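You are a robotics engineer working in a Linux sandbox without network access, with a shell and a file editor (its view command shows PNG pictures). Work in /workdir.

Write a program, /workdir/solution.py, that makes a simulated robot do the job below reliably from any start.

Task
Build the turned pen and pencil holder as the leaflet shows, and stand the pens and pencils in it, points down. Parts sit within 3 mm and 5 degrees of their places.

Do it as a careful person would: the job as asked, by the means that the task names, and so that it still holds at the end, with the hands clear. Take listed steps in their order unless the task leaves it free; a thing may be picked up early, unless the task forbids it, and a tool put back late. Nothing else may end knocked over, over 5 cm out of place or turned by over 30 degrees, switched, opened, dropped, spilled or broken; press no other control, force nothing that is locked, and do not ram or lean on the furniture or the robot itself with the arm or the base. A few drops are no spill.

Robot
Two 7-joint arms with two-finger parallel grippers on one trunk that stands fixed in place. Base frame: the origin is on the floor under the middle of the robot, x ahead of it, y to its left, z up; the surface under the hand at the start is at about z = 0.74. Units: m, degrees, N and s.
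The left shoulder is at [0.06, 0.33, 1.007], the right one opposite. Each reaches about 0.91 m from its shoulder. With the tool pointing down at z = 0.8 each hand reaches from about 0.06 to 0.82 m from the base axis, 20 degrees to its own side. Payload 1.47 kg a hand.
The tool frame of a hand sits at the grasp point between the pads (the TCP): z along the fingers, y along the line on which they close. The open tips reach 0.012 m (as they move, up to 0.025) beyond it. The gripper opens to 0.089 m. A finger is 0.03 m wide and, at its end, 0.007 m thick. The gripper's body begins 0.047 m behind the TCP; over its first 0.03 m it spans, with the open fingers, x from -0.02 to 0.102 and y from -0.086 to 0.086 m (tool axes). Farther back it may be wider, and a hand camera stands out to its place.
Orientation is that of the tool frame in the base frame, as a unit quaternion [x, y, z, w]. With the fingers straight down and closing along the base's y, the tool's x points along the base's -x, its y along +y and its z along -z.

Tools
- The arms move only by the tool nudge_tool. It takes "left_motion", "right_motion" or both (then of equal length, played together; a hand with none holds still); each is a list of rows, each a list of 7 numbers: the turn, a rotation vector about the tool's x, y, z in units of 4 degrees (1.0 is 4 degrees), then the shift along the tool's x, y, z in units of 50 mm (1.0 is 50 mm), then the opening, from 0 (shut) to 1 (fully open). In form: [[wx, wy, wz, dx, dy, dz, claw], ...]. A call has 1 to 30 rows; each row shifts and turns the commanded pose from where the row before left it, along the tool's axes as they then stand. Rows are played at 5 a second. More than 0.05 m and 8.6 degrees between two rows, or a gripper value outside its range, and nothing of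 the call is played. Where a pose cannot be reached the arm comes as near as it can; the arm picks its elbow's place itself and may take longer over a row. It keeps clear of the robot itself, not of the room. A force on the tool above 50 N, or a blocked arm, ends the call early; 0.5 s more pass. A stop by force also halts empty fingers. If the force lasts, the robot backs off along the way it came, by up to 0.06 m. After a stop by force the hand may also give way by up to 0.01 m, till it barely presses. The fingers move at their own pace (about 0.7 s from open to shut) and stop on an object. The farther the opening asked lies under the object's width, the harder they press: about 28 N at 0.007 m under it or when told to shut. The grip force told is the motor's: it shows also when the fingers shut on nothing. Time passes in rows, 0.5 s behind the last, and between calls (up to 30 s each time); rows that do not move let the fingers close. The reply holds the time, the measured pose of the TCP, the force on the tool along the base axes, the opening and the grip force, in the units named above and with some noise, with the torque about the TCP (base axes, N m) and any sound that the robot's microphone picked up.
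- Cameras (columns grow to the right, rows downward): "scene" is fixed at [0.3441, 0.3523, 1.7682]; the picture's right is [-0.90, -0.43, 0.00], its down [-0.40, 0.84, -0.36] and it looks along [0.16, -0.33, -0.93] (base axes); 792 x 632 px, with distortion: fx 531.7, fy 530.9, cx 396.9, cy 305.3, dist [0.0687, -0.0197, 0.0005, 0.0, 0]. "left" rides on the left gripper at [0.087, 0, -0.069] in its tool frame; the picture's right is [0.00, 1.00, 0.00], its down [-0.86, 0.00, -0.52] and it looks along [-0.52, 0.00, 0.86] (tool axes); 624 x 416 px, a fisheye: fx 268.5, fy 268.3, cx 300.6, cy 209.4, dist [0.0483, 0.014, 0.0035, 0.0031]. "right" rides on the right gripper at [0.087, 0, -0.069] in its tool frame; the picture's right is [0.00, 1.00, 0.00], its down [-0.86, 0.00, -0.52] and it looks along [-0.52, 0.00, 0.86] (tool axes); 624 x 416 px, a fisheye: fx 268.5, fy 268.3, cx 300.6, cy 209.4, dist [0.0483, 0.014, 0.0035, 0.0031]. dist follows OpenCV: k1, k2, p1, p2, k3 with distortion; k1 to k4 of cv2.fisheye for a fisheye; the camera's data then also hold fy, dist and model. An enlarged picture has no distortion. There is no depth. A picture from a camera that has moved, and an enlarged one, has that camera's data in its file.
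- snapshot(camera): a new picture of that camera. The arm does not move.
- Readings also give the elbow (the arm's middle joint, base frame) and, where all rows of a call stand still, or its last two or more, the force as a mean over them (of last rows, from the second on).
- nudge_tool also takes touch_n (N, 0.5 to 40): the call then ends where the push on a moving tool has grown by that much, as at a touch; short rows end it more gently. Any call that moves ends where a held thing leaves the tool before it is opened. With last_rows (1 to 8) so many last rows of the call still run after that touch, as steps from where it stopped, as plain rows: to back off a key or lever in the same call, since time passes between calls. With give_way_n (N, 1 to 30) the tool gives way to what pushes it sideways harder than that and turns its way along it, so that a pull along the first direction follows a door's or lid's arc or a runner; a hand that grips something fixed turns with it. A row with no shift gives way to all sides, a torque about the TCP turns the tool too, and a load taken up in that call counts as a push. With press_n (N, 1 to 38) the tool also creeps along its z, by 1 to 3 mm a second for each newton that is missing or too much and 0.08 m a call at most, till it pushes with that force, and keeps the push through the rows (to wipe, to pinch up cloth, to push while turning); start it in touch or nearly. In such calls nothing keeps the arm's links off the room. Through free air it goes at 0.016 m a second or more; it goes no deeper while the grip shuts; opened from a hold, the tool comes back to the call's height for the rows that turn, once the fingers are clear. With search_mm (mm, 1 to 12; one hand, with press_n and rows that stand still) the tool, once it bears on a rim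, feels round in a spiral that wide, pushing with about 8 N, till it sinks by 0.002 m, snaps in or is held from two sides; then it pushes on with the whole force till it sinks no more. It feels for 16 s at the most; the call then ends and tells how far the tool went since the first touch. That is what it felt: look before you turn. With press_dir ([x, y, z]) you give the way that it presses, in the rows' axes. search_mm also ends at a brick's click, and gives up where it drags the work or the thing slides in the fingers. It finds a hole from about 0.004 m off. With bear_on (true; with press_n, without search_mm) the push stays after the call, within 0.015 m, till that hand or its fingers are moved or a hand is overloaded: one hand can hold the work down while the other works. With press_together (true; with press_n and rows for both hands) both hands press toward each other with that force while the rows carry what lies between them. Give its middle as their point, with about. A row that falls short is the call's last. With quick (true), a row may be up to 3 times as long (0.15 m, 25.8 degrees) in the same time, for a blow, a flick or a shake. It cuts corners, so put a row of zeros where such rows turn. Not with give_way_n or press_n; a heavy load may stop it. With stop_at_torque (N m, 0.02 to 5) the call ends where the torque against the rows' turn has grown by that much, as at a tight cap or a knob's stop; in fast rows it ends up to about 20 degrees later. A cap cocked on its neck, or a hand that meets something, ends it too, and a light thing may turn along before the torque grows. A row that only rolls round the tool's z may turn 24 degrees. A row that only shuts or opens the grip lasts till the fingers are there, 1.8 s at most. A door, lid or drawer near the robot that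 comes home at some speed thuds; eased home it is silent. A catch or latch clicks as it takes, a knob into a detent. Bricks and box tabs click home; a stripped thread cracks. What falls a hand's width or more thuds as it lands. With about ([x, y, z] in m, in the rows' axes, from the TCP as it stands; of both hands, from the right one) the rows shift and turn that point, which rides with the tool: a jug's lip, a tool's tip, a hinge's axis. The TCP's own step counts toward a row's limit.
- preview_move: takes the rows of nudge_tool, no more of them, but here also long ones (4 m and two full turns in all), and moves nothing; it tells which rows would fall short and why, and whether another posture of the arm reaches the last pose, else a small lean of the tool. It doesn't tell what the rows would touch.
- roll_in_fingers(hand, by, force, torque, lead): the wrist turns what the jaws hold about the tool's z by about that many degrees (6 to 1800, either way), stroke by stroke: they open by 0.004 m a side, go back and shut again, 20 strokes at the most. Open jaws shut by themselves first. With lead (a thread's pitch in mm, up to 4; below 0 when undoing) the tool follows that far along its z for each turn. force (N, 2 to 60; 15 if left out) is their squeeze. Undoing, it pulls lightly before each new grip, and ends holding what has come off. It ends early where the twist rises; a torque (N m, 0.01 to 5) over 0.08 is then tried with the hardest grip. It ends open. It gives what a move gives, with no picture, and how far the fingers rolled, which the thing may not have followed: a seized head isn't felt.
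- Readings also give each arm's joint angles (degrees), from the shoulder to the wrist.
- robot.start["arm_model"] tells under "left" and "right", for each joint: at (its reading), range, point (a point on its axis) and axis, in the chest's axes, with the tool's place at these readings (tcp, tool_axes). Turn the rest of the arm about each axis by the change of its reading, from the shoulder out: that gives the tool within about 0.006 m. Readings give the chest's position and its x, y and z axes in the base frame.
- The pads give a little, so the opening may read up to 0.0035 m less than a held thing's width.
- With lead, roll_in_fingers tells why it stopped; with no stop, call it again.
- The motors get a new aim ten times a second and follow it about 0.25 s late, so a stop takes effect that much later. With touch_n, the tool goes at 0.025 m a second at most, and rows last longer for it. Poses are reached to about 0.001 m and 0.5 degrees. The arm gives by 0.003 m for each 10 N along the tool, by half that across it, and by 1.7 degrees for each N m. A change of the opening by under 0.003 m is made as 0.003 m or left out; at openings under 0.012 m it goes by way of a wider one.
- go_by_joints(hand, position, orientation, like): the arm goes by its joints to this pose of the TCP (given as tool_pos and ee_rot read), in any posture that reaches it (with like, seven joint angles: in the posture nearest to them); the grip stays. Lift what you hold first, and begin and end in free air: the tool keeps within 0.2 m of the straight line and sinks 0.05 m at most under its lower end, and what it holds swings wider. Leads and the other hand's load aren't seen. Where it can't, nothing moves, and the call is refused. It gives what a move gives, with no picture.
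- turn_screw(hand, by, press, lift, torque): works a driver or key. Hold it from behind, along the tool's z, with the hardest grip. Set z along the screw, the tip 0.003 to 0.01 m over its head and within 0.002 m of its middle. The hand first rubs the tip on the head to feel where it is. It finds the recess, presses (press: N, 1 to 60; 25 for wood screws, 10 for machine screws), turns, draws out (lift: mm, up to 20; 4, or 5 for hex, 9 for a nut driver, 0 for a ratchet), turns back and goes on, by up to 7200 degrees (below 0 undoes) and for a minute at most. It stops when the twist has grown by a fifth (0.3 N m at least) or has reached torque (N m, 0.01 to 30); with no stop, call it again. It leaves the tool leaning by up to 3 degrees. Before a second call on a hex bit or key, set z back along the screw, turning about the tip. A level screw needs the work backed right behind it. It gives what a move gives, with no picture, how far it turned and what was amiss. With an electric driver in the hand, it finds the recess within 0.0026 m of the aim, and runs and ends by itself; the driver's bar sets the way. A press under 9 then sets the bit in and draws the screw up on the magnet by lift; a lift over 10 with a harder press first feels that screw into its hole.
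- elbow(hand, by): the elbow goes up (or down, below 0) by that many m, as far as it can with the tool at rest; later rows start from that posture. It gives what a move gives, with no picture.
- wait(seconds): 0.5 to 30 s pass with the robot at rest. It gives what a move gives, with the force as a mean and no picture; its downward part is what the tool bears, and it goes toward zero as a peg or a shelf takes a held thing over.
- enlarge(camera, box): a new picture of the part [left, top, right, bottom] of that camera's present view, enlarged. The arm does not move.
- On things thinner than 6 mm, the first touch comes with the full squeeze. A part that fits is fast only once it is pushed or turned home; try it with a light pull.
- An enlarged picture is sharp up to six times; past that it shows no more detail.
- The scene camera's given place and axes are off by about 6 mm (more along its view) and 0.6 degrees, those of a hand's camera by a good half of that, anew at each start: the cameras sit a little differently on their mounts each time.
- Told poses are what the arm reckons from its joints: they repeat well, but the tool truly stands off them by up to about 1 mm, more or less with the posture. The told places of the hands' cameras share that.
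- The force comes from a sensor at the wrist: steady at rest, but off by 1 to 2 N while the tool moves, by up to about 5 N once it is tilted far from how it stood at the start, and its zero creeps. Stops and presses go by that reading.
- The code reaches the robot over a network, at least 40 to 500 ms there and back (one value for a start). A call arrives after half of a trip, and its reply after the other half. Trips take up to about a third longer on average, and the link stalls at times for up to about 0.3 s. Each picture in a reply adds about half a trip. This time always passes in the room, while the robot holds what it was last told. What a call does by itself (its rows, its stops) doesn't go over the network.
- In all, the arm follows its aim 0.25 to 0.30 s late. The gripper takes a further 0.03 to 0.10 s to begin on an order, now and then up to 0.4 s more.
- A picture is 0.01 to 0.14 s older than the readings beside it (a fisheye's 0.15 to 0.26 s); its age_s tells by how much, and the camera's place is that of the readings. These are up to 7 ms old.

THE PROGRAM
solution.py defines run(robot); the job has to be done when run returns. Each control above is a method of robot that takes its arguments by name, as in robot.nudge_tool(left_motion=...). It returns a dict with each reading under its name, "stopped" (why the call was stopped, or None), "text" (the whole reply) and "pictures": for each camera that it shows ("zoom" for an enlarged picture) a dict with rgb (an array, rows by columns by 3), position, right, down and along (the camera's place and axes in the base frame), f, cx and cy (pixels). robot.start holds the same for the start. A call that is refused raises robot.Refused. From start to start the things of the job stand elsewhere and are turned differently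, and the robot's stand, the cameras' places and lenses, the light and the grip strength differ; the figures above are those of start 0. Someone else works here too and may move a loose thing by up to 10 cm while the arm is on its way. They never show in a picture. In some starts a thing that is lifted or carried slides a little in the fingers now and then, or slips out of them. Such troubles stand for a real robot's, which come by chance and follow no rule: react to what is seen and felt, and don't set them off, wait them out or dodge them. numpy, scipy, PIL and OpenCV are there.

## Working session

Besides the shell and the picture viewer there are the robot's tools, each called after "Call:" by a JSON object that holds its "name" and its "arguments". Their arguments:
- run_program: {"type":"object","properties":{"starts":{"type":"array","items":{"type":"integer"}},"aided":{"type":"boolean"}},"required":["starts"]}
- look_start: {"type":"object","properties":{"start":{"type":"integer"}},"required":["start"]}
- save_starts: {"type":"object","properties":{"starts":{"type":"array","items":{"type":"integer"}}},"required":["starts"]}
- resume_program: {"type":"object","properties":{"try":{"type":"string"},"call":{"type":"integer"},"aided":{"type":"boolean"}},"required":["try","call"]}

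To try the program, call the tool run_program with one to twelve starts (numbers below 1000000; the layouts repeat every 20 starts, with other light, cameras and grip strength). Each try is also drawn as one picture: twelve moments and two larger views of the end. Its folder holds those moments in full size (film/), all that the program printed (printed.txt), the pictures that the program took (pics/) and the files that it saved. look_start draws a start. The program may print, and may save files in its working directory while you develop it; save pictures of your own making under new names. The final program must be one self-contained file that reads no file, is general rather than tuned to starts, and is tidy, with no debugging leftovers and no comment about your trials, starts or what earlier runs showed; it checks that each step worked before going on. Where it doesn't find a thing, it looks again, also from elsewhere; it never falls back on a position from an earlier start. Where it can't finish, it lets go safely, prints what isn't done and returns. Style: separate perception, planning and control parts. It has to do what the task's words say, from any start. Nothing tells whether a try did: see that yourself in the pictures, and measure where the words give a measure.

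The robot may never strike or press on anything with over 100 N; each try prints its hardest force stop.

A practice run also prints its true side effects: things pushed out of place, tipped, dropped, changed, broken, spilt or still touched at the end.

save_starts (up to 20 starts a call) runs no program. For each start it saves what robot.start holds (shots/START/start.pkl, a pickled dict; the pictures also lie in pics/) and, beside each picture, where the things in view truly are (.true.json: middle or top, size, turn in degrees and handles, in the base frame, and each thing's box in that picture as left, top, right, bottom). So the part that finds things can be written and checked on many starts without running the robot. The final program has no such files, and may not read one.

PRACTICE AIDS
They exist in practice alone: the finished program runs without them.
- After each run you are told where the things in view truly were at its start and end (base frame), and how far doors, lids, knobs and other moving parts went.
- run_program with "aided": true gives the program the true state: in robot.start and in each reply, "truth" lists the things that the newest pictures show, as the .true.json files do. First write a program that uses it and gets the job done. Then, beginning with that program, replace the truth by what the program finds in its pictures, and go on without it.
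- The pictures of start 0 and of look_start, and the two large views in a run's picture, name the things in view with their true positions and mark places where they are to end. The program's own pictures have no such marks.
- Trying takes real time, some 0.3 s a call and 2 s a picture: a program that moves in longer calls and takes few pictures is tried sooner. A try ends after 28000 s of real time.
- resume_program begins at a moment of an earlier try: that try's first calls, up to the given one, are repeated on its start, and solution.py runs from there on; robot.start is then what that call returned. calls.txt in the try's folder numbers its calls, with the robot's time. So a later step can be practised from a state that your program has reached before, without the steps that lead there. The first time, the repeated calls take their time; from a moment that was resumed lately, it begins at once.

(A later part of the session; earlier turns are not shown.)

```bash
cd /workdir && cat src/00_head.py src/10_models.py
```

```text
"""Builds the turned pen and pencil holder and stands the pens and pencils in it.

The file has four parts: models of the things and of the hand, perception, planning and control.
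Lengths are in metres and angles in degrees; sizes written with MM are in millimetres.
"""
import itertools
from collections import Counter
from contextlib import contextmanager, suppress
from dataclasses import dataclass, replace
from functools import cached_property

import cv2
import numpy as np
from scipy.spatial.transform import Rotation

MM = 0.001
X, Y, Z = np.eye(3)
HANDS = ("left", "right")


def other_hand(hand):
    return HANDS[hand == HANDS[0]]


def turn(axis, degrees):
    return Rotation.from_rotvec(np.radians(degrees) * np.asarray(axis, float)).as_matrix()


def unit(vectors):
    return vectors / (np.linalg.norm(vectors, axis=-1, keepdims=True) + 1e-12)


def heading(vector):
    return float(np.degrees(np.arctan2(vector[1], vector[0])))


def wrap(degrees, period=360.0):
    return (degrees + period / 2) % period - period / 2


def level_distance(a, b):
    return float(np.hypot(a[0] - b[0], a[1] - b[1]))


def drawn(point, goal, most):
    """The point, moved level toward the goal by no more than this distance."""
    return point + unit((goal - point) * (1, 1, 0)) * min(level_distance(point, goal), most)


class Pose:
    """A rigid transform: calling it carries points from its own frame into the outer one."""

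    def __init__(self, p=(0, 0, 0), R=None):
        self.p = np.array(p, float)
        self.R = np.eye(3) if R is None else np.array(R, float)

    def __call__(self, points):
        return np.asarray(points) @ self.R.T + self.p

    def __matmul__(self, other):
        return Pose(self(other.p), self.R @ other.R)

    def inverse(self):
        return Pose(-self.R.T @ self.p, self.R.T)

    def shifted(self, shift):
        return Pose(self.p + shift, self.R)

    def toward(self, other, share):
        twist = Rotation.from_matrix(self.R.T @ other.R).as_rotvec()
        return Pose(self.p + share * (other.p - self.p), self.R @ Rotation.from_rotvec(share * twist).as_matrix())

    def angle_to(self, other):
        return float(np.degrees(Rotation.from_matrix(self.R.T @ other.R).magnitude()))

    def aimed(self, axis):
        """This pose, swung the shortest way so that its z lies along the axis."""
        swing = np.cross(self.R[:, 2], axis)
        return Pose(self.p, turn(unit(swing), np.degrees(np.arctan2(np.linalg.norm(swing), self.R[:, 2] @ axis))) @ self.R)

    @property
    def yaw(self):
        return heading(self.R[:, 0])

    @property
    def lean(self):
        return float(np.degrees(np.arccos(np.clip(self.R[2, 2], -1, 1))))


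def upright(position, yaw=0.0):
    return Pose(position, turn(Z, yaw))


def tipped(shape, middle, azimuth, lean):
    """The pose of a shape with its middle at this place, leaning so that its underside faces the azimuth."""
    rotation = turn(Z, azimuth) @ turn(Y, -lean)
    return Pose(middle - rotation @ shape.middle * MM, rotation)


# ======================================================================================================================
# Models. Every shape has its origin in the middle of its underside and z along its axis.
# ======================================================================================================================

TABLE = 0.74


def circle(radius, height, centre=(0, 0), count=None):
    """Points and tangents of a level circle."""
    angles = np.linspace(0, 2 * np.pi, count or int(12 + 1.6 * radius), endpoint=False) + radius + height
    outward = np.stack([np.cos(angles), np.sin(angles), 0 * angles], 1)
    return np.array([*centre, height]) + radius * outward, np.cross(Z, outward)


def segment(start, end, count):
    """Points and tangents of a straight line, its ends left out."""
    points = np.linspace(start, end, count + 2)[1:-1]
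    return points, np.tile(unit(np.subtract(end, start)), (count, 1))


def lattice(low, high, pitch):
    """Points that fill a box."""
    axes = [np.linspace(a, b, int(np.ceil((b - a) / pitch)) + 1) for a, b in zip(low, high)]
    return np.stack(np.meshgrid(*axes), -1).reshape(-1, len(axes))


class Shape:
    """A solid, described in millimetres by contains() and curves(), and bounded by a sphere."""
    middle, extent = np.zeros(3), 0.0

    @cached_property
    def outline(self):
        """Points whose hull holds the solid."""
        points = np.concatenate([points for points, _ in self.curves(Z)])
        return np.r_[points, points * [1, 1, 0]]

    def hides(self, pose, points, eye):
        """Which of the points lie behind this solid as seen from the eye."""
        local = pose.inverse()
        start = local(points) / MM
        way = unit(local(eye) / MM - start)
        nearest = ((self.middle - start) * way).sum(1)
        half_chord = np.sqrt(np.maximum(self.extent ** 2 - ((self.middle - start) ** 2).sum(1) + nearest ** 2, 0))
        enter, leave = np.maximum(nearest - half_chord, 0.6), nearest + half_chord
        hit = leave > enter
        along = enter[hit, None] + (leave - enter)[hit, None] * np.linspace(0, 1, 70) ** 1.4
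        hit[hit] = self.contains(start[hit, None] + along[..., None] * way[hit, None]).any(1)
        return hit

    def edges(self, pose, eye, blockers=()):
        """The points and tangents of the edges that can be seen from the eye."""
        points, tangents = map(np.concatenate, zip(*self.curves(pose.inverse()(eye) / MM)))
        points, tangents = pose(points * MM), tangents @ pose.R.T
        for shape, place in [(self, pose), *blockers]:
            seen = ~shape.hides(place, points, eye)
            points, tangents = points[seen], tangents[seen]
        return points, tangents


class Turned(Shape):
    """A solid of revolution. The profile lists (radius, height) and a third entry where a crease shows."""
    CELLS_PER_MM = 5

    def __init__(self, profile):
        self.profile = np.array([corner[:2] for corner in profile], float)
        self.creases = [corner[:2] for corner in profile if len(corner) > 2]
        self.radius, self.height = self.profile.max(0)
        self.middle, self.extent = Z * self.height / 2, np.hypot(self.radius, self.height / 2)
        self.section = np.zeros((int(self.height + 3) * self.CELLS_PER_MM, int(self.radius + 3) * self.CELLS_PER_MM), np.uint8)
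        cv2.fillPoly(self.section, [np.round((self.profile + [0, 1]) * self.CELLS_PER_MM).astype(np.int32)], 1)
        self.section = cv2.erode(self.section, np.ones((3, 3), np.uint8))

    @cached_property
    def body(self):
        """A few points spread through the solid: along the axis of a thin one, else round its outer part."""
        if self.radius < 10:
            return np.linspace(0.1, 0.9, 12)[:, None] * Z * self.height
        cloud = lattice((-self.radius, -self.radius, 2), (self.radius, self.radius, self.height - 2), 3)
        cloud = cloud[self.contains(cloud) & (np.hypot(cloud[:, 0], cloud[:, 1]) > 0.7 * self.radius)]
        return cloud[np.argsort(np.arctan2(cloud[:, 1], cloud[:, 0]))][::len(cloud) // 36]

    def contains(self, points):
        cells = np.stack([points[..., 2] + 1, np.hypot(points[..., 0], points[..., 1])], -1) * self.CELLS_PER_MM
        cells = np.clip(cells + 0.5, 0, np.array(self.section.shape) - 1).astype(int)
        return self.section[cells[..., 0], cells[..., 1]] > 0

    def curves(self, eye):
        curves = [circle(*crease) for crease in self.creases]
        for low, high in zip(self.profile, self.profile[1:]):
            widening, rise = high - low
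            if rise < 2.5:
                continue
            cosine = (low[0] + widening / rise * (eye[2] - low[1])) / max(np.hypot(eye[0], eye[1]), 1e-6)
            for side in (1, -1) if abs(cosine) < 0.95 else ():
                plane = np.array([turn(Z, heading(eye) + side * np.degrees(np.arccos(cosine))) @ X, Z])
                curves.append(segment(low @ plane, high @ plane, int(rise / (3 if self.radius > 10 else 6)) + 1))
        return curves

    def depth(self, pose):
        """How far the solid reaches below its origin at this pose."""
        return (self.profile @ [np.sin(np.radians(pose.lean)), -pose.R[2, 2]]).max() * MM

    def spheres(self):
        """Points with radii (in the fourth column) that stand for the solid when clearance is reckoned."""
        if self.radius < 10:
            return np.array([[0, 0, z, self.radius] for z in np.linspace(0, self.height - self.radius / 2, 28)])
        rings = [circle(self.radius, z, count=36)[0] for z in np.linspace(5, self.height, int(self.height / 9) + 1)]
        return np.pad(np.concatenate(rings), ((0, 0), (0, 1)))


class DrilledTop(Turned):
    """The top with its knob and six holes; a big hole lies on its x axis."""
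    FACE, CHAMFER, BIG, SMALL, PITCH_RADIUS = 22.0, 1.2, 6.05, 4.45, 21.2

    def __init__(self):
        super().__init__([(0, 0), (30.5, 0, 1), (30.5, 14), (38.45, 14, 1), (38.45, 16.8, 1), (35.2, 21.2), (30, 22),
                          (6.2, 22, 1), (7.5, 26.4), (7.5, 35.5, 1), (5, 39, 1), (0, 39)])
        self.holes = [((turn(Z, 60 * k) @ X)[:2] * self.PITCH_RADIUS, self.SMALL if k % 2 else self.BIG) for k in range(6)]

    def contains(self, points):
        solid = super().contains(points)
        flare = np.clip(points[..., 2] - self.FACE + self.CHAMFER, 0, self.CHAMFER) + 0.3
        for centre, radius in self.holes:
            solid &= np.linalg.norm(points[..., :2] - centre, axis=-1) > radius + flare
        return solid

    def curves(self, eye):
        mouth = [(self.CHAMFER, self.FACE), (0, self.FACE - self.CHAMFER), (0, 0)]
        return super().curves(eye) + [circle(r + wider, z, centre) for centre, r in self.holes for wider, z in mouth]

    def spheres(self):
        disc = np.concatenate([circle(r, z, count=int(r))[0] for r, z in [(38.5, 14), (38.5, 18), (33, 22), (14, 22)]])
        return np.concatenate([np.pad(disc, ((0, 0), (0, 1))), [[0, 0, z, 7.5] for z in (26, 29, 32.5)]])


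class DeskBase(Shape):
    """The rounded board; its x axis runs from the big recess to the small one."""
    HALF, CORNER, CHAMFER, FLOOR = np.array([95.0, 55.0]), 45.4, 3.0, 13.0
    BIG, SMALL = (-38.0, 25.45), (52.0, 17.4)
    radius, height, middle, extent = 95.0, 20.0, Z * 10, 98.0

    def contains(self, points):
        beyond = np.linalg.norm(np.maximum(np.abs(points[..., :2]) - self.HALF + self.CORNER, 0), axis=-1)
        z = points[..., 2]
        solid = (z < self.height - 0.2) & (beyond < self.CORNER - 0.3 - np.maximum(z - self.height + self.CHAMFER, 0))
        for x, radius in (self.BIG, self.SMALL):
            wall = radius + 0.3 + np.maximum(z - self.height + 1.55, 0)
            solid &= (z < self.FLOOR - 0.3) | (np.hypot(points[..., 0] - x, points[..., 1]) > wall)
        return solid

    def contour(self, inset, height):
        long, short = self.HALF - self.CORNER
        angles = np.radians(np.r_[0, np.linspace(0, 90, 14), [90] * 9])
        outward = np.stack([np.cos(angles), np.sin(angles), 0 * angles], 1)
        spine = np.stack([np.r_[[long] * 15, np.linspace(0.9, 0.05, 9) * long], np.r_[short / 3, [short] * 23], 0 * angles], 1)
        quarters = [np.array([sx, sy, 1]) for sx in (1, -1) for sy in (1, -1)]
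        points = np.concatenate([(spine + outward * (self.CORNER - inset) + Z * height) * q for q in quarters])
        return points, np.concatenate([np.cross(Z, outward * q) for q in quarters])

    def curves(self, eye):
        mouth = [(1.55, self.height), (0, self.height - 1.6), (0, self.FLOOR)]
        recesses = [circle(r + wider, z, (x, 0)) for x, r in (self.BIG, self.SMALL) for wider, z in mouth]
        return recesses + [self.contour(self.CHAMFER, self.height), self.contour(0, self.height - self.CHAMFER)]

    def spheres(self):
        points = np.concatenate([self.contour(inset, self.height)[0][::step] for inset, step in [(0, 1), (20, 3), (40, 6)]])
        return np.pad(points, ((0, 0), (0, 1)))


class Rack(Shape):
    """The block in which the pens and pencils stand in a row along its x axis."""
    HALF, FLOOR = np.array([125.0, 28.0, 25.0]), 6.0
    radius, height, middle, extent = 128.0, 50.0, Z * 25, 131.0

    def contains(self, points):
        return (np.abs(points - self.middle) < self.HALF - 0.3).all(-1)

    def curves(self, eye):
        corners = np.array([(1, 1, 0), (-1, 1, 0), (-1, -1, 0), (1, -1, 0), (1, 1, 0)]) * self.HALF
        return [segment(a + Z * z, b + Z * z, int(np.linalg.norm(a - b) / 6))
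                for a, b in zip(corners, corners[1:]) for z in (0, self.height)]

    def spheres(self):
        return np.pad(lattice(self.middle - self.HALF * [1, 1, 0], self.middle + self.HALF, 14), ((0, 0), (0, 1)))


class Leaflet(Shape):
    """A sheet that leans back on its stand; its lower edge runs along y."""
    HALF_WIDTH, SLOPE = 210.0, np.tan(np.radians(27))
    radius, height, middle, extent = 210.0, 265.0, np.zeros(3), 0.0

    def contains(self, points):
        return np.zeros(points.shape[:-1], bool)

    @property
    def outline(self):
        return self.at(*lattice((-self.HALF_WIDTH, 25), (self.HALF_WIDTH, self.height), 40).T)

    def at(self, y, z):
        return np.stack(np.broadcast_arrays(z * self.SLOPE, y, z), -1)

    def curves(self, eye):
        half = self.HALF_WIDTH
        return [segment(self.at(-half, 1), self.at(half, 1), 60),
                *(segment(self.at(y, 0), self.at(y, 150), 25) for y in (half, -half))]

    def spheres(self):
        sheet = self.at(*lattice((-self.HALF_WIDTH, 0), (self.HALF_WIDTH, self.height), 18).T)
        return np.pad(np.concatenate([sheet, sheet[::3] + X * 60]), ((0, 0), (0, 1)), constant_values=4)


class Gripper(Shape):
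    """The hand at one opening, as boxes in the tool frame."""
    FULL_OPENING, HALF_PAD, BERTH = 89.0, 16.0, 12.0
    middle, extent = np.array([0.0, 0.0, -20.0]), 85.0

    def __init__(self, opening):
        self.half, self.tip = opening / 2, self.tip_at(opening)
        half, tip = self.half, self.tip
        knuckle_y, knuckle_z = (np.interp(opening, [0, 27, 53, 89], v) for v in ([53, 66, 77, 88], [-40, -47, -55, -72]))
        finger = [(16, half, half + 7, tip - 40, tip), (8, half + 7, half + 14, tip - 45, tip - 10),
                  (12, half + 4, half + 22, tip - 56, tip - 39), (12, 0, half + 38, tip - 72, tip - 58),
                  (12, 0, knuckle_y, -110, knuckle_z)]
        boxes = [((-x, side * y0, z0), (x, side * y1, z1)) for x, y0, y1, z0, z1 in finger for side in (1, -1)]
        boxes += [((-26, -54, -75), (26, 54, -47)), ((-38, -54, -155), (38, 54, -75)), ((-38, -38, -280), (38, 38, -155)),
                  ((-58, -25, -120), (-30, 25, -82)), ((75, -15, -102), (112, 15, -64)), ((36, -15, -135), (100, 15, -95))]
        boxes = np.array(boxes, float)
        self.centres, self.halves = boxes.mean(1), np.abs(boxes[:, 1] - boxes[:, 0]) / 2
        signs = np.array(list(itertools.product((1, -1), repeat=3)))
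        self.corners = self.centres[:, None] + self.halves[:, None] * signs

    @staticmethod
    def tip_at(opening):
        """How far the finger tips reach beyond the TCP; they swing on links 55 mm long."""
        return np.sqrt(55 ** 2 - (opening / 2 - 9) ** 2) - 30.04

    def distance(self, points):
        outside = np.abs(points[..., None, :] - self.centres) - self.halves
        return (np.linalg.norm(np.maximum(outside, 0), axis=-1) + np.minimum(outside.max(-1), 0)).min(-1)

    def contains(self, points):
        return (np.abs(points[..., None, :] - self.centres[:6]) < self.halves[:6] + 0.6).all(-1).any(-1)

    def spheres(self):
        points = np.concatenate([lattice(centre - half, centre + half, 20) for centre, half in zip(self.centres, self.halves)])
        return np.pad(points, ((0, 0), (0, 1)), constant_values=self.BERTH)

    def silhouette(self):
        """The fingers' outline as the hand camera sees it: points, tangents and the side on which it is bright."""
        lines = [((15.41, 2, -1.55), (15.41, 7, -1.55), 6, 1), ((15.79, 7.04, -0.5), (16.02, 7.09, -12), 10, 1),
                 ((14, 0.1, -1.09), (-12, 0.1, -1.09), 14, -1), ((-14.45, 0.08, -4), (-14.45, 0.08, -33), 16, -1),
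                 ((7.84, 14.05, -12), (7.96, 14.07, -33), 14, 1), ((6.84, 9.5, -10.05), (6.77, 13, -10.12), 5, 1)]
        root, pieces = np.array([0, self.half, self.tip]), []
        for (start, end, count, bright), side in itertools.product(lines, (1, -1)):
            points, tangents = segment((root + start) * [1, side, 1], (root + end) * [1, side, 1], count)
            pieces.append((points * MM, tangents, np.full(count, bright * side)))
        return tuple(map(np.concatenate, zip(*pieces)))


@dataclass(frozen=True)
class Material:
    """A colour relative to the table's: its hue, its least saturation and the range of its brightness."""
    hue: float
    hue_width: float
    saturation: float
    brightness: tuple
    blur: float = 0.2   # of the ends of that range


MAPLE = Material(-65, 13, 0.12, (-0.7, 1.0))
WALNUT = Material(-33, 14, 0.08, (-1.4, -0.2))
CHERRY = Material(-36, 10, 0.24, (-0.9, 0.3))
PADAUK = Material(-8, 12, 0.25, (-1.2, 0.3))
PURPLE = Material(40, 25, 0.25, (-1.4, 0.2))
GREEN = Material(-140, 28, 0.25, (-1.4, 0.2))
PAPER = Material(0, np.inf, -0.2, (0.1, 2.0), 1.0)


@dataclass(frozen=True, eq=False)
class Kind:
    """A sort of part, and how it is held (millimetres)."""
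    name: str
    shape: Shape
    material: Material
    shoulder: float = 0.0      # height of the face that comes to rest on the part below
    width: float = 0.0         # across the place where it is gripped when it stands
    grip_height: float = 0.0   # of the pads' lowest corner, then
    girth: float = 0.0         # height of the place where it is gripped when it has fallen over
    period: float = 0.0        # it looks the same after this turn about its axis; 0 if after any

    @property
    def slender(self):
        return self.shape.radius < 10


def rebate(height):
    return [(40, height - 0.5, 1), (39.4, height), (36.6, height, 1), (35.35, height - 1.15, 1),
            (35.35, height - 5.4, 1), (31, height - 5.4, 1)]


SPIGOT = [(31, 0, 1), (34.7, 0, 1), (34.7, 5), (39.4, 5), (40, 5.6, 1)]
BASE = Kind("desk base", DeskBase(), WALNUT, period=360)
FOOT = Kind("cup foot", Turned([(0, 0), (25, 0, 1), (25, 7), (35.8, 7), (38.3, 8.8, 1), (39.5, 15), (38, 21), (40, 27),
                                *rebate(41), (30.9, 19.9, 1), (29.2, 17), (0, 17)]), MAPLE, 7, 80, 25, 30)
WALNUT_BAND = Kind("walnut band", Turned(SPIGOT + rebate(16)), WALNUT, 5, 80, 5.5, 10)
TALL_RING = Kind("tall maple ring", Turned(SPIGOT + rebate(35)), MAPLE, 5, 80, 18, 20)
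RED_BAND = Kind("red band", Turned(SPIGOT + rebate(16)), PADAUK, 5, 80, 5.5, 10)
RIM = Kind("grooved cup rim", Turned(SPIGOT + [(40, 22.5, 1), (39.4, 23), (32.5, 23, 1), (31, 21.65, 1)]), MAPLE, 5, 80, 7, 14)
TOP = Kind("drilled top", DrilledTop(), WALNUT, 13.5, 15, 23.5, 15, period=120)
DISH = Kind("paper clip dish", Turned([(0, 0), (17, 0, 1), (17, 5), (22, 5), (28, 9.3, 1), (28, 24, 1), (27, 25, 1),
                                       (24.45, 25, 1), (23.5, 15, 1), (0, 10)]), CHERRY, 5, 56, 9.5, 16)
PEN = Kind("pen", Turned([(0, 0), (0.5, 0), (3.9, 16, 1), (5, 30, 1), (5.3, 45), (5.3, 74.5, 1), (5.3, 79, 1), (5.3, 125),
                          (4.8, 140, 1), (4.4, 143, 1), (2.1, 145, 1), (0, 145)]), PURPLE, 0, 10.7, 122, 132)
PENCIL = Kind("pencil", Turned([(0, 0), (0.3, 0), (3.88, 20, 1), (3.88, 148, 1), (3.88, 158.2, 1), (3.03, 160, 1), (0, 160)]),
              GREEN, 0, 7.5, 139, 144)
STACK = (FOOT, WALNUT_BAND, TALL_RING, RED_BAND, RIM, TOP)
STEPS = (*STACK, DISH, PEN, PEN, PEN, PENCIL, PENCIL, PENCIL)

HOLDER_DEPTH = sum(k.shape.height - k.shoulder for k in STACK[:-1]) + FOOT.shoulder + DrilledTop.FACE - TOP.shoulder - 17
RACK = Kind("rack", Rack(), MAPLE, period=180)
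LEAFLET = Kind("leaflet", Leaflet(), PAPER, period=360)
HAND = Kind("other hand", Gripper(20), None)
```

```bash
cd /workdir && cat src/20_perception.py
```

```text
# ======================================================================================================================
# Perception
# ======================================================================================================================

def sample(image, pixels):
    """The image's values at these places, interpolated."""
    flat = np.asarray(pixels, np.float32).reshape(-1, 2)
    padded = np.pad(flat, ((0, -len(flat) % 256 + 256), (0, 0))).reshape(-1, 256, 2)
    values = cv2.remap(image, padded, None, cv2.INTER_LINEAR, borderMode=cv2.BORDER_REPLICATE)
    return values.reshape(-1, *image.shape[2:])[:len(flat)].reshape(pixels.shape[:-1] + image.shape[2:])


def camera_pose(picture):
    axes = np.array([picture["right"], picture["down"], picture["along"]], float).T
    return Pose(picture["position"], Rotation.from_matrix(axes).as_matrix())


class Lens:
    """A hand camera's fisheye, or the plain perspective of an enlarged picture."""

    def __init__(self, picture):
        self.focal = np.array([picture["f"], picture.get("fy", picture["f"])], float)
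        self.centre = np.array([picture["cx"], picture["cy"]], float)
        self.size = np.array(np.shape(picture["rgb"])[1::-1])
        self.fisheye = [*picture["dist"][::-1], 1] if picture.get("model") == "fisheye" else None

    def project(self, points):
        across, depth = points[..., :2], points[..., 2:]
        if self.fisheye is None:
            return across / np.maximum(depth, MM) * self.focal + self.centre
        angle = np.arctan2(np.linalg.norm(across, axis=-1, keepdims=True), depth)
        return unit(across) * angle * np.polyval(self.fisheye, angle ** 2) * self.focal + self.centre


class View:
    """A picture, the camera's pose, and the solids known to stand in the way."""

    def __init__(self, picture, pose, blockers=()):
        self.lens, self.pose, self.blockers = Lens(picture), pose, list(blockers)
        self.rgb = cv2.GaussianBlur(np.asarray(picture["rgb"], np.float32), (0, 0), 0.7)

    def change_frame(self, frame):
        """From now on the view takes and gives places in this frame."""
        self.pose = frame.inverse() @ self.pose
        self.blockers = [(shape, frame.inverse() @ pose) for shape, pose in self.blockers]

    def project(self, points):
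        return self.lens.project(self.pose.inverse()(points))

    def shows(self, pixels):
        return ((pixels > 4) & (pixels < self.lens.size - 5)).all(-1)

    def pixels_per_mm(self, point):
        return self.lens.focal[0] * MM / np.linalg.norm(point - self.pose.p)


# ---- Fitting a model's edges to the edges in pictures ----------------------------------------------------------------

@dataclass
class Fit:
    pose: Pose
    quality: float   # share of the model's edges that the pictures bear out, weighted by contrast
    count: int       # of the edge points in view


def edge_candidates(view, points, tangents, bright_side, pivot, reach):
    """For each model point, the strongest edges across it within reach (mm).

    Returns how the point moves across its edge with the six motions of the model (mm per m or radian),
    the edges' offsets (mm), their weights and the size of a pixel (mm)."""
    pixels = view.project(points)
    shown = view.shows(pixels)
    points, tangents, bright_side, pixels = points[shown], tangents[shown], bright_side[shown], pixels[shown]
    scale = view.pixels_per_mm(points.mean(0) if len(points) else pivot)
    along = unit(view.project(points + 1e-4 * tangents) - pixels)
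    across = np.stack([along[:, 1], -along[:, 0]], 1)
    steps = np.arange(-1, 2) if not len(points) else np.arange(-int(reach * scale) - 6, int(reach * scale) + 7)
    strip = pixels[:, None, None] + steps[:, None, None] * across[:, None, None] + np.linspace(-3, 3, 5)[:, None] * along[:, None, None]
    colours = sample(view.rgb, strip).mean(2)
    change = colours[:, 2:] - colours[:, :-2]
    slope = np.linalg.norm(change, axis=2)
    before, at, after = slope[:, :-2], slope[:, 1:-1], slope[:, 2:]
    wanted = (at >= before) & (at > after) & (change[:, 1:-1].sum(2) * bright_side[:, None] >= 0)
    contrast = np.where(wanted, at / (np.linalg.norm(colours[:, 2:-2], axis=2) + 30), 0)
    offsets = steps[2:-2] + np.clip((before - after) / np.minimum(2 * (before - 2 * at + after), -1e-6), -1, 1)
    best = np.argsort(-contrast, 1)[:, :8]
    contrast, offsets = np.take_along_axis(contrast, best, 1), np.take_along_axis(offsets, best, 1)
    shift = np.stack([((view.project(points + 1e-4 * axis) - pixels) * across).sum(1) / 1e-4 for axis in (X, Y, Z)], 1)
    motion = np.hstack([shift, np.cross(points - pivot, shift)])
    return motion / scale, offsets / scale, contrast / (contrast + 0.06), np.full(len(points), 1 / scale)


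def best_motion(motion, offsets, weights, pixel, spread, reach):
    """The motion within the spread that lays most model points on edges: a random search that narrows down."""
    rng = np.random.default_rng(0)
    trials = rng.uniform(-1, 1, (2500, 6)) * spread
    trials[0] = 0
    bins = np.linspace(-reach, reach, 241)
    for share in (0.12, 0.06, 0.03, 0.015):
        width = np.maximum(0.8 * share * reach, np.maximum(0.25, 0.7 * pixel))[:, None, None]
        support = (weights[:, :, None] * np.exp(-0.5 * ((bins - offsets[:, :, None]) / width) ** 2)).max(1)
        index = np.clip((trials @ motion.T + reach) / (bins[1] - bins[0]) + 0.5, 0, len(bins) - 1).astype(int)
        leaders = trials[np.argsort(-support[np.arange(len(motion)), index].mean(1))[:25]]
        trials = np.concatenate([leaders, np.repeat(leaders, 30, 0) + rng.normal(size=(750, 6)) * spread * share])
    return leaders[0]


def align(views, edges, pose, shift, twist=(0, 0, 0), pivot=(0, 0, 0), search=True):
    """Moves a model by about shift (mm) and twist (degrees, about the pivot) until its edges lie on those in the views.

    edges(view, pose) gives the model's points, tangents and bright sides (0 where unknown)."""
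    spread = np.r_[np.broadcast_to(shift, 3) * MM, np.radians(np.broadcast_to(twist, 3))]
    travelled, fit = np.zeros(6), Fit(pose, 0.0, 0)

    def candidates(reach):
        found = [edge_candidates(view, *edges(view, pose), pose(pivot), reach) for view in views]
        found = [f for f in found if len(f[0])]
        return [np.concatenate(column) for column in zip(*found)] if sum(len(f[0]) for f in found) >= 15 else None

    def moved(step):
        about, rotation = pose(pivot), Rotation.from_rotvec(step[3:]).as_matrix()
        return Pose(rotation @ (pose.p - about) + about + step[:3], rotation @ pose.R)

    for share in (1, 0.35) if search else ():
        reach = share * (1.3 * spread[:3].max() / MM + 60 * spread[3:].max()) + 1
        found = candidates(reach)
        if found is None:
            return fit
        step = best_motion(*found, share * spread, reach)
        pose, travelled = moved(step), travelled + step
    for tolerance in (0.4, 0.25, 0.25):
        found = candidates(1.0)
        if found is None:
            return fit
        motion, offsets, weights, pixel = found
        width, step, scaled = np.maximum(tolerance, 0.7 * pixel), np.zeros(6), motion * spread
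        for _ in range(6):
            errors = offsets - (motion @ step)[:, None]
            support = weights * np.exp(-0.5 * (errors / width[:, None]) ** 2)
            error, support = errors[np.arange(len(errors)), support.argmax(1)], support.max(1)
            weight = support / (2 * width) ** 2
            pull = scaled.T @ (weight * error) - (travelled + step) / np.maximum(spread, 1e-12)
            step += spread * np.linalg.solve((scaled.T * weight) @ scaled + np.eye(6), pull)
        pose, travelled = moved(step), travelled + step
    return Fit(pose, float(support.mean()), len(support))


def locate(views, shape, pose, shift, twist=(0, 0, 0), pivot=None, search=True):
    """Fits a shape that is thought to be near this pose."""
    def edges(view, place):
        points, tangents = shape.edges(place, view.pose.p, view.blockers)
        return points, tangents, np.zeros(len(points))

    return align(views, edges, pose, shift, twist, shape.middle * MM if pivot is None else pivot, search)


def lies_flat(kind, pose):
    return kind.slender and abs(pose.lean - 90) < 0.1 and pose.p[2] < TABLE + (kind.shape.radius + 0.1) * MM


def refine(views, kind, pose, shift):
    """Fits a part that is thought to be within shift mm of this pose. It counts as tilted only if that fits better."""
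    swivel = 6 if kind.period or pose.lean > 10 else 0
    rise, slack, margin = (0, 0, 0.15) if lies_flat(kind, pose) else (3, 1.5 * (kind.slender or pose.lean > 0.5), 0.03)
    fit = locate(views, kind.shape, pose, (shift, shift, rise), (slack, slack, swivel))
    askew = locate(views, kind.shape, pose, (shift, shift, 8), (7, 7, swivel))
    fit = askew if askew.quality > fit.quality + margin else fit
    return fit if kind.period else replace(fit, pose=Pose(fit.pose.p, pose.R).aimed(fit.pose.R[:, 2]))


def fit_load(view, kind, pose, pinched):
    """Fits a part held at the pinched point, in a level frame whose y is the line on which the fingers close.

    It counts as having slid down, or turned between the pads, only if that fits clearly better."""
    pivot, roll = pose.inverse()(pinched), 4 if kind.period else 0.3
    fit = locate([view], kind.shape, pose, 0.7, (0.3, 0.3, roll), pivot)
    for shift, twist, margin in [((0.7, 0.7, 10), 0.3, 0.04), ((0.7, 0.7, 3), 7, 0.03), ((8, 0.7, 12), 14, 0.08)]:
        again = locate([view], kind.shape, fit.pose, shift, (0.3, twist, roll), pivot)
        fit = again if again.quality > fit.quality + margin else fit
    return fit


def calibrate_mount(mount, shots):
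    """The camera's true pose in the tool frame, from pictures of the fingers given as (picture, opening)."""
    outlines = {View(picture, mount): Gripper(opening).silhouette() for picture, opening in shots}

    def edges(view, pose):
        points, tangents, bright_side = outlines[view]
        return pose(points), tangents @ pose.R.T, bright_side

    fit = align(outlines, edges, Pose(), 12, pivot=mount.p)
    fit = align(outlines, edges, fit.pose, 3, 0.3, pivot=mount.p, search=False)
    return Fit(fit.pose.inverse() @ mount, fit.quality, fit.count)


# ---- Finding things on the table by their colours --------------------------------------------------------------------

def likeness(material, rgb, table_colour):
    """From 0 to 1, how well each colour suits the material. A negative saturation is an upper limit."""
    level = np.log(rgb + 8) - np.log(np.float32(table_colour) + 8)
    red, blue, brightness = level[..., 0] - level[..., 1], level[..., 2] - level[..., 1], level.mean(-1)
    hue = np.exp(-0.5 * (wrap(np.degrees(np.arctan2(blue, red)) - material.hue) / material.hue_width) ** 2)
    saturation = np.clip(0.5 + 1.5 * (np.hypot(red, blue) - abs(material.saturation)) / material.saturation, 0, 1)
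    darkest, brightest = material.brightness
    return hue * saturation * np.clip(0.5 + np.minimum(brightness - darkest, brightest - brightness) / material.blur, 0, 1)


class TableMap:
    """Wide views laid over each other in level planes, in which each material's places can be searched."""
    CELL, ORIGIN, CELLS = 2.5, np.array([0.18, -0.68]), (340, 560)
    REACHABLE = (0.28, -0.65), (1.0, 0.65)

    def __init__(self, views):
        self.views = views
        self.grid = np.stack(np.meshgrid(*map(np.arange, self.CELLS), indexing="ij"), -1) * self.CELL * MM + self.ORIGIN
        self.masks = [self.free_pixels(view) for view in views]
        self.table_colours = [self.table_colour(view, mask) for view, mask in zip(views, self.masks)]
        self.planes, self.images = {}, {}

    @staticmethod
    def free_pixels(view):
        """1 where the view shows the room, 0 on the own hand and outside the lens's circle."""
        mask = np.zeros(view.rgb.shape[:2], np.float32)
        cv2.circle(mask, np.round(view.lens.centre).astype(int), int(1.15 * view.lens.focal[0]), 1, -1)
        gripper, tool = view.blockers[0]
        for corners in gripper.corners[:11]:
            cv2.fillConvexPoly(mask, cv2.convexHull(view.project(tool(corners * MM)).astype(np.int32)), 0)
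        return cv2.erode(mask, np.ones((7, 7), np.uint8), borderValue=0)

    @staticmethod
    def table_colour(view, mask):
        points = np.pad(lattice((0.35, -0.35), (0.8, 0.45), 0.01), ((0, 0), (0, 1)), constant_values=TABLE)
        pixels = view.project(points)
        free = sample(mask, pixels) > 0.5
        return np.median(sample(view.rgb, pixels[free]) if free.sum() > 50 else view.rgb[mask > 0], 0)

    def plane(self, height):
        return np.dstack([self.grid, np.full(self.CELLS, TABLE + height * MM)])

    def likenesses(self, material):
        if material not in self.images:
            self.images[material] = [likeness(material, v.rgb, c) for v, c in zip(self.views, self.table_colours)]
        return self.images[material]

    def layer(self, material, height):
        """How much the plane at this height (mm) over the table looks like the material."""
        if height not in self.planes:
            points, self.planes[height] = self.plane(height), []
            for view, mask in zip(self.views, self.masks):
                pixels = view.project(points).astype(np.float32)
                steepness = np.maximum(unit(view.pose.p - points)[..., 2], 0).astype(np.float32)
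                self.planes[height].append((pixels, sample(mask, pixels) * steepness ** 2))
        plane = self.planes[height]
        total = sum(sample(image, pixels) * weight for image, (pixels, weight) in zip(self.likenesses(material), plane))
        return total / (sum(weight for _, weight in plane) + 0.05)

    def search(self, pattern, yaws=(0,), count=1, apart=30, near=None):
        """The best places, as (score, pose), for a pattern of (material, height, points, weight).

        They lie at least apart mm from each other and, if near is given as (point, mm), that close to the point."""
        layers = [self.layer(material, height) for material, height, _, _ in pattern]
        best, best_yaw = np.full(self.CELLS, -np.inf, np.float32), np.zeros(self.CELLS)
        for yaw in yaws:
            score = 0
            for layer, (_, _, points, weight) in zip(layers, pattern):
                cells = np.round(points[:, :2] @ turn(Z, yaw)[:2, :2].T / self.CELL).astype(int)
                half = np.abs(cells).max()
                kernel = np.zeros((2 * half + 1,) * 2, np.float32)
                np.add.at(kernel, tuple((cells + half).T), weight / len(cells))
                score = score + cv2.filter2D(layer, -1, kernel, borderType=cv2.BORDER_CONSTANT)
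            best_yaw[score > best] = yaw
            best = np.maximum(best, score)
        if near is not None:
            best[np.linalg.norm(self.grid - near[0][:2], axis=-1) > near[1] * MM] = -np.inf
        places = []
        for _ in range(count):
            cell = np.unravel_index(best.argmax(), self.CELLS)
            places.append((float(best[cell]), upright([*self.grid[cell], TABLE], best_yaw[cell])))
            best[np.linalg.norm(self.grid - self.grid[cell], axis=-1) < apart * MM] = -np.inf
        return places

    def support(self, kind, pose, solids):
        """From 0 to 1, how well the colours suit a part at this pose, as far as these solids don't hide it."""
        points, suited, seen = pose(kind.shape.body * MM), 0, 1
        for view, mask, image in zip(self.views, self.masks, self.likenesses(kind.material)):
            pixels = view.project(points)
            weights = sample(mask, pixels) * ~np.any([shape.hides(place, points, view.pose.p) for shape, place in solids], 0)
            suited, seen = suited + weights @ sample(image, pixels), seen + weights.sum()
        return float(suited / seen)

    def unexplained(self, material, things):
        """For each view, the material's likeness and a mask, both cleared where one of the things has that colour."""
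        images = []
        for view, mask, image in zip(self.views, self.masks, self.likenesses(material)):
            mask = mask.copy()
            for thing in things:
                hull = cv2.convexHull(view.project(thing.pose(thing.kind.shape.outline * MM)).astype(np.int32))
                covered = cv2.fillConvexPoly(np.zeros(mask.shape, np.uint8), hull, 1)
                margin = 9 if thing.kind.slender else 5
                cv2.polylines(covered, [hull], True, 1, int(2 * margin * view.pixels_per_mm(thing.pose.p)) + 1)
                if thing.kind.material in (material, PAPER) or image[covered > 0].sum() > 0.12 * covered.sum():
                    mask[covered > 0] = 0
            images.append(np.dstack([image * mask, mask]))
        return images

    def search_fallen(self, kind, things, last_seen):
        """The best place for a part in any attitude, apart from these things: its score and the poses that may fit there.

        A random search that keeps the best pose for each direction of the axis, and prefers places near the last known one."""
        shape, rng, images = kind.shape, np.random.default_rng(0), self.unexplained(kind.material, things)
        centre = Z * shape.body[:, 2].mean()
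        if kind.slender:
            sides = [shape.body + 16 * Y, shape.body - 16 * Y]
        else:
            sides = [circle(shape.radius + 13, centre[2], count=16)[0]]
        directions = np.concatenate([unit(circle(np.sin(lean), np.cos(lean), count=int(1 + 15 * np.sin(lean)))[0])
                                     for lean in np.radians((0, 22, 45, 67, 90))])

        def colour(points):
            total = sum(sample(image, view.project(points)) for view, image in zip(self.views, images))
            return total[..., 0] / (total[..., 1] + 0.5)

        def placed(points, middles, axes):
            level = unit(np.cross(Z, axes))
            return middles[:, None] + (points - centre) * MM @ np.stack([np.cross(level, axes), level, axes], 1)

        def leaders(middles, axes):
            downward = np.c_[np.hypot(axes[:, 0], axes[:, 1]), -axes[:, 2]]
            resting = TABLE + (downward @ (shape.profile - centre[1:]).T).max(1) * MM
            middles = np.c_[np.clip(middles[:, :2], *self.REACHABLE), np.maximum(middles[:, 2], resting)]
            inside, *beside = (colour(placed(points, middles, axes)).mean(1) for points in (shape.body, *sides))
            outside = np.max(beside, 0)
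            unlikely = middles[:, 2] - resting + 0.4 * np.linalg.norm(middles[:, :2] - last_seen[:2], axis=1)
            order = np.argsort(outside - inside + unlikely)
            best = order[np.sort(np.unique(np.abs(axes[order] @ directions.T).argmax(1), return_index=True)[1])]
            return (inside - outside)[best], middles[best], axes[best]

        cells = np.concatenate([self.plane(height).reshape(-1, 3) for height in (5, 25, 60, 110)])
        weights = (colour(cells).astype(float) + 1e-3) ** 3 * np.exp(-np.linalg.norm(cells[:, :2] - last_seen[:2], axis=1) / 0.2)
        seeds = cells[rng.choice(len(cells), 9000, p=weights / weights.sum())]
        axes = unit(rng.normal(size=seeds.shape) * (1, 1, 0.3 if kind.slender else 2))
        offsets = placed(shape.body, 0 * seeds, axes)[np.arange(len(seeds)), rng.integers(len(shape.body), size=len(seeds))]
        scores, middles, axes = leaders(seeds - offsets, axes)
        for step in (0.012, 0.009, 0.007, 0.005, 0.003, 0.002, 0.001):
            parents = np.r_[:len(scores), np.minimum(rng.geometric(0.12, 2000), len(scores)) - 1]
            noise = rng.normal(size=(2, len(parents), 3)) * step * (np.arange(len(parents)) >= len(scores))[:, None]
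            scores, middles, axes = leaders(middles[parents] + noise[0], unit(axes[parents] + noise[1] / (0.8 * shape.extent * MM)))
        rivals, poses = (np.linalg.norm(middles - middles[0], axis=1) < 0.025) & (scores > scores[0] - 0.2), []
        for middle, axis in zip(middles[rivals], axes[rivals]):
            if all(abs(axis @ pose.R[:, 2]) < np.cos(np.radians(14)) for pose in poses):
                poses.append(Pose(middle - axis * centre[2] * MM).aimed(axis))
        return float(scores[0]), poses[:2 if kind.slender else 8]


def annulus(inner, outer):
    points = lattice((-outer, -outer), (outer, outer), 1.25)
    radius = np.linalg.norm(points, axis=1)
    return points[(radius >= inner) & (radius <= outer)]


def standing_pattern(kind):
    """Where a thing that stands upright shows its material, and where it doesn't."""
    shape, material, height = kind.shape, kind.material, kind.shape.height
    if kind is LEAFLET:
        across = np.linspace(-1, 1, 170) * shape.HALF_WIDTH
        sides = [(material, z, shape.at(np.array([-1, 1]) * (shape.HALF_WIDTH + out), z), weight)
                 for z in (35, 65) for out, weight in [(-7, 0.5), (10, -0.5)]]
        return [(material, 0, shape.at(across, 0) + X * back, weight) for back, weight in [(5, 1.5), (-9, -1.5)]] + sides
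    if kind is RACK:
        around = lattice((-140, -42), (140, 42), 2.5)
        inside, outside = (np.abs(around) < shape.HALF[:2] - 3).all(1), (np.abs(around) > shape.HALF[:2] + 5).any(1)
        return [(material, 50, around[inside], 1), (material, 50, around[outside], -0.8)]
    if kind is BASE:
        return [(material, 16, shape.contour(inset, 0)[0], weight) for inset, weight in [(5, 0.6), (25, 0.4), (-8, -0.8)]]
    if kind is TOP:
        return [(material, 16, annulus(28, 37), 0.7), (MAPLE, 35, annulus(0, 5), 0.3), (material, 16, annulus(44, 50), -0.7)]
    if kind is DISH:
        return [(material, 23, annulus(0, 27), 1), (material, 23, annulus(33, 39), -1)]
    if kind.slender:
        shaft = [(material, z, points, weight) for z in (65, 95, 120, 140)
                 for points, weight in [(annulus(0, 2), 0.25), (annulus(12, 16), -0.25)]]
        return shaft + [(RACK.material, 50, annulus(10, 20), 0.25)]
    return [(material, height, annulus(33, 39), 1), (material, height, annulus(45, 51), -0.7),
            (material, 16, annulus(0, 12), 0.15 if kind is FOOT else -0.3)]


def upside_down(shape, pose):
    return pose @ Pose(Z * 2 * shape.body[:, 2].mean() * MM, turn(X, 180))


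def recognise(views, kind, pose, may_be_upset):
    """Fits a part that rests flat on the table at about this pose, turned in any way its pattern leaves open."""
    yaws = {BASE: (0, 180), TOP: range(0, 120, 15)}.get(kind, (0,))
    starts = [pose @ upright((0, 0, 0), yaw) for yaw in yaws]
    if may_be_upset and not kind.period:
        starts.append(pose @ Pose(Z * kind.shape.height * MM, turn(X, 180)))
    fits = [(locate(views, kind.shape, start, (8, 8, 1.5), (0, 0, 9 if kind.period else 0)), start.p[2]) for start in starts]
    return max(fits, key=lambda entry: entry[0].quality - 0.025 * abs(entry[0].pose.p[2] - entry[1]) / MM)[0]


def recognise_fallen(views, kind, poses):
    """Fits a part that is at about one of these poses, or the other way up. One view tells little of a pen's height."""
    shape = kind.shape
    if kind.slender:
        variants = [Pose(Z * along * MM) for along in (-16, -8, 0, 8)]
    else:
        variants = [upright((0, 0, 0), yaw) for yaw in range(0, kind.period or 1, 24)]

    def fitted(pose, share):
        free = (0 if lies_flat(kind, pose) else 0.35) if kind.slender else 1
        spread = share * np.array([1, 1, free])
        return locate(views, shape, pose, 8 * spread, (6 if kind.slender else 12) * spread[[2, 2, 0]])

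    starts = [start @ variant for pose in poses for start in (pose, upside_down(shape, pose)) for variant in variants]
    fits = [fitted(start, 1) for start in starts if not (kind.slender and start.lean > 135)]
    fits.sort(key=lambda fit: -fit.quality)
    return max(fits[:1] + [fitted(fit.pose, share) for fit in fits[:4] for share in (0.8, 0.3)], key=lambda fit: fit.quality)
```

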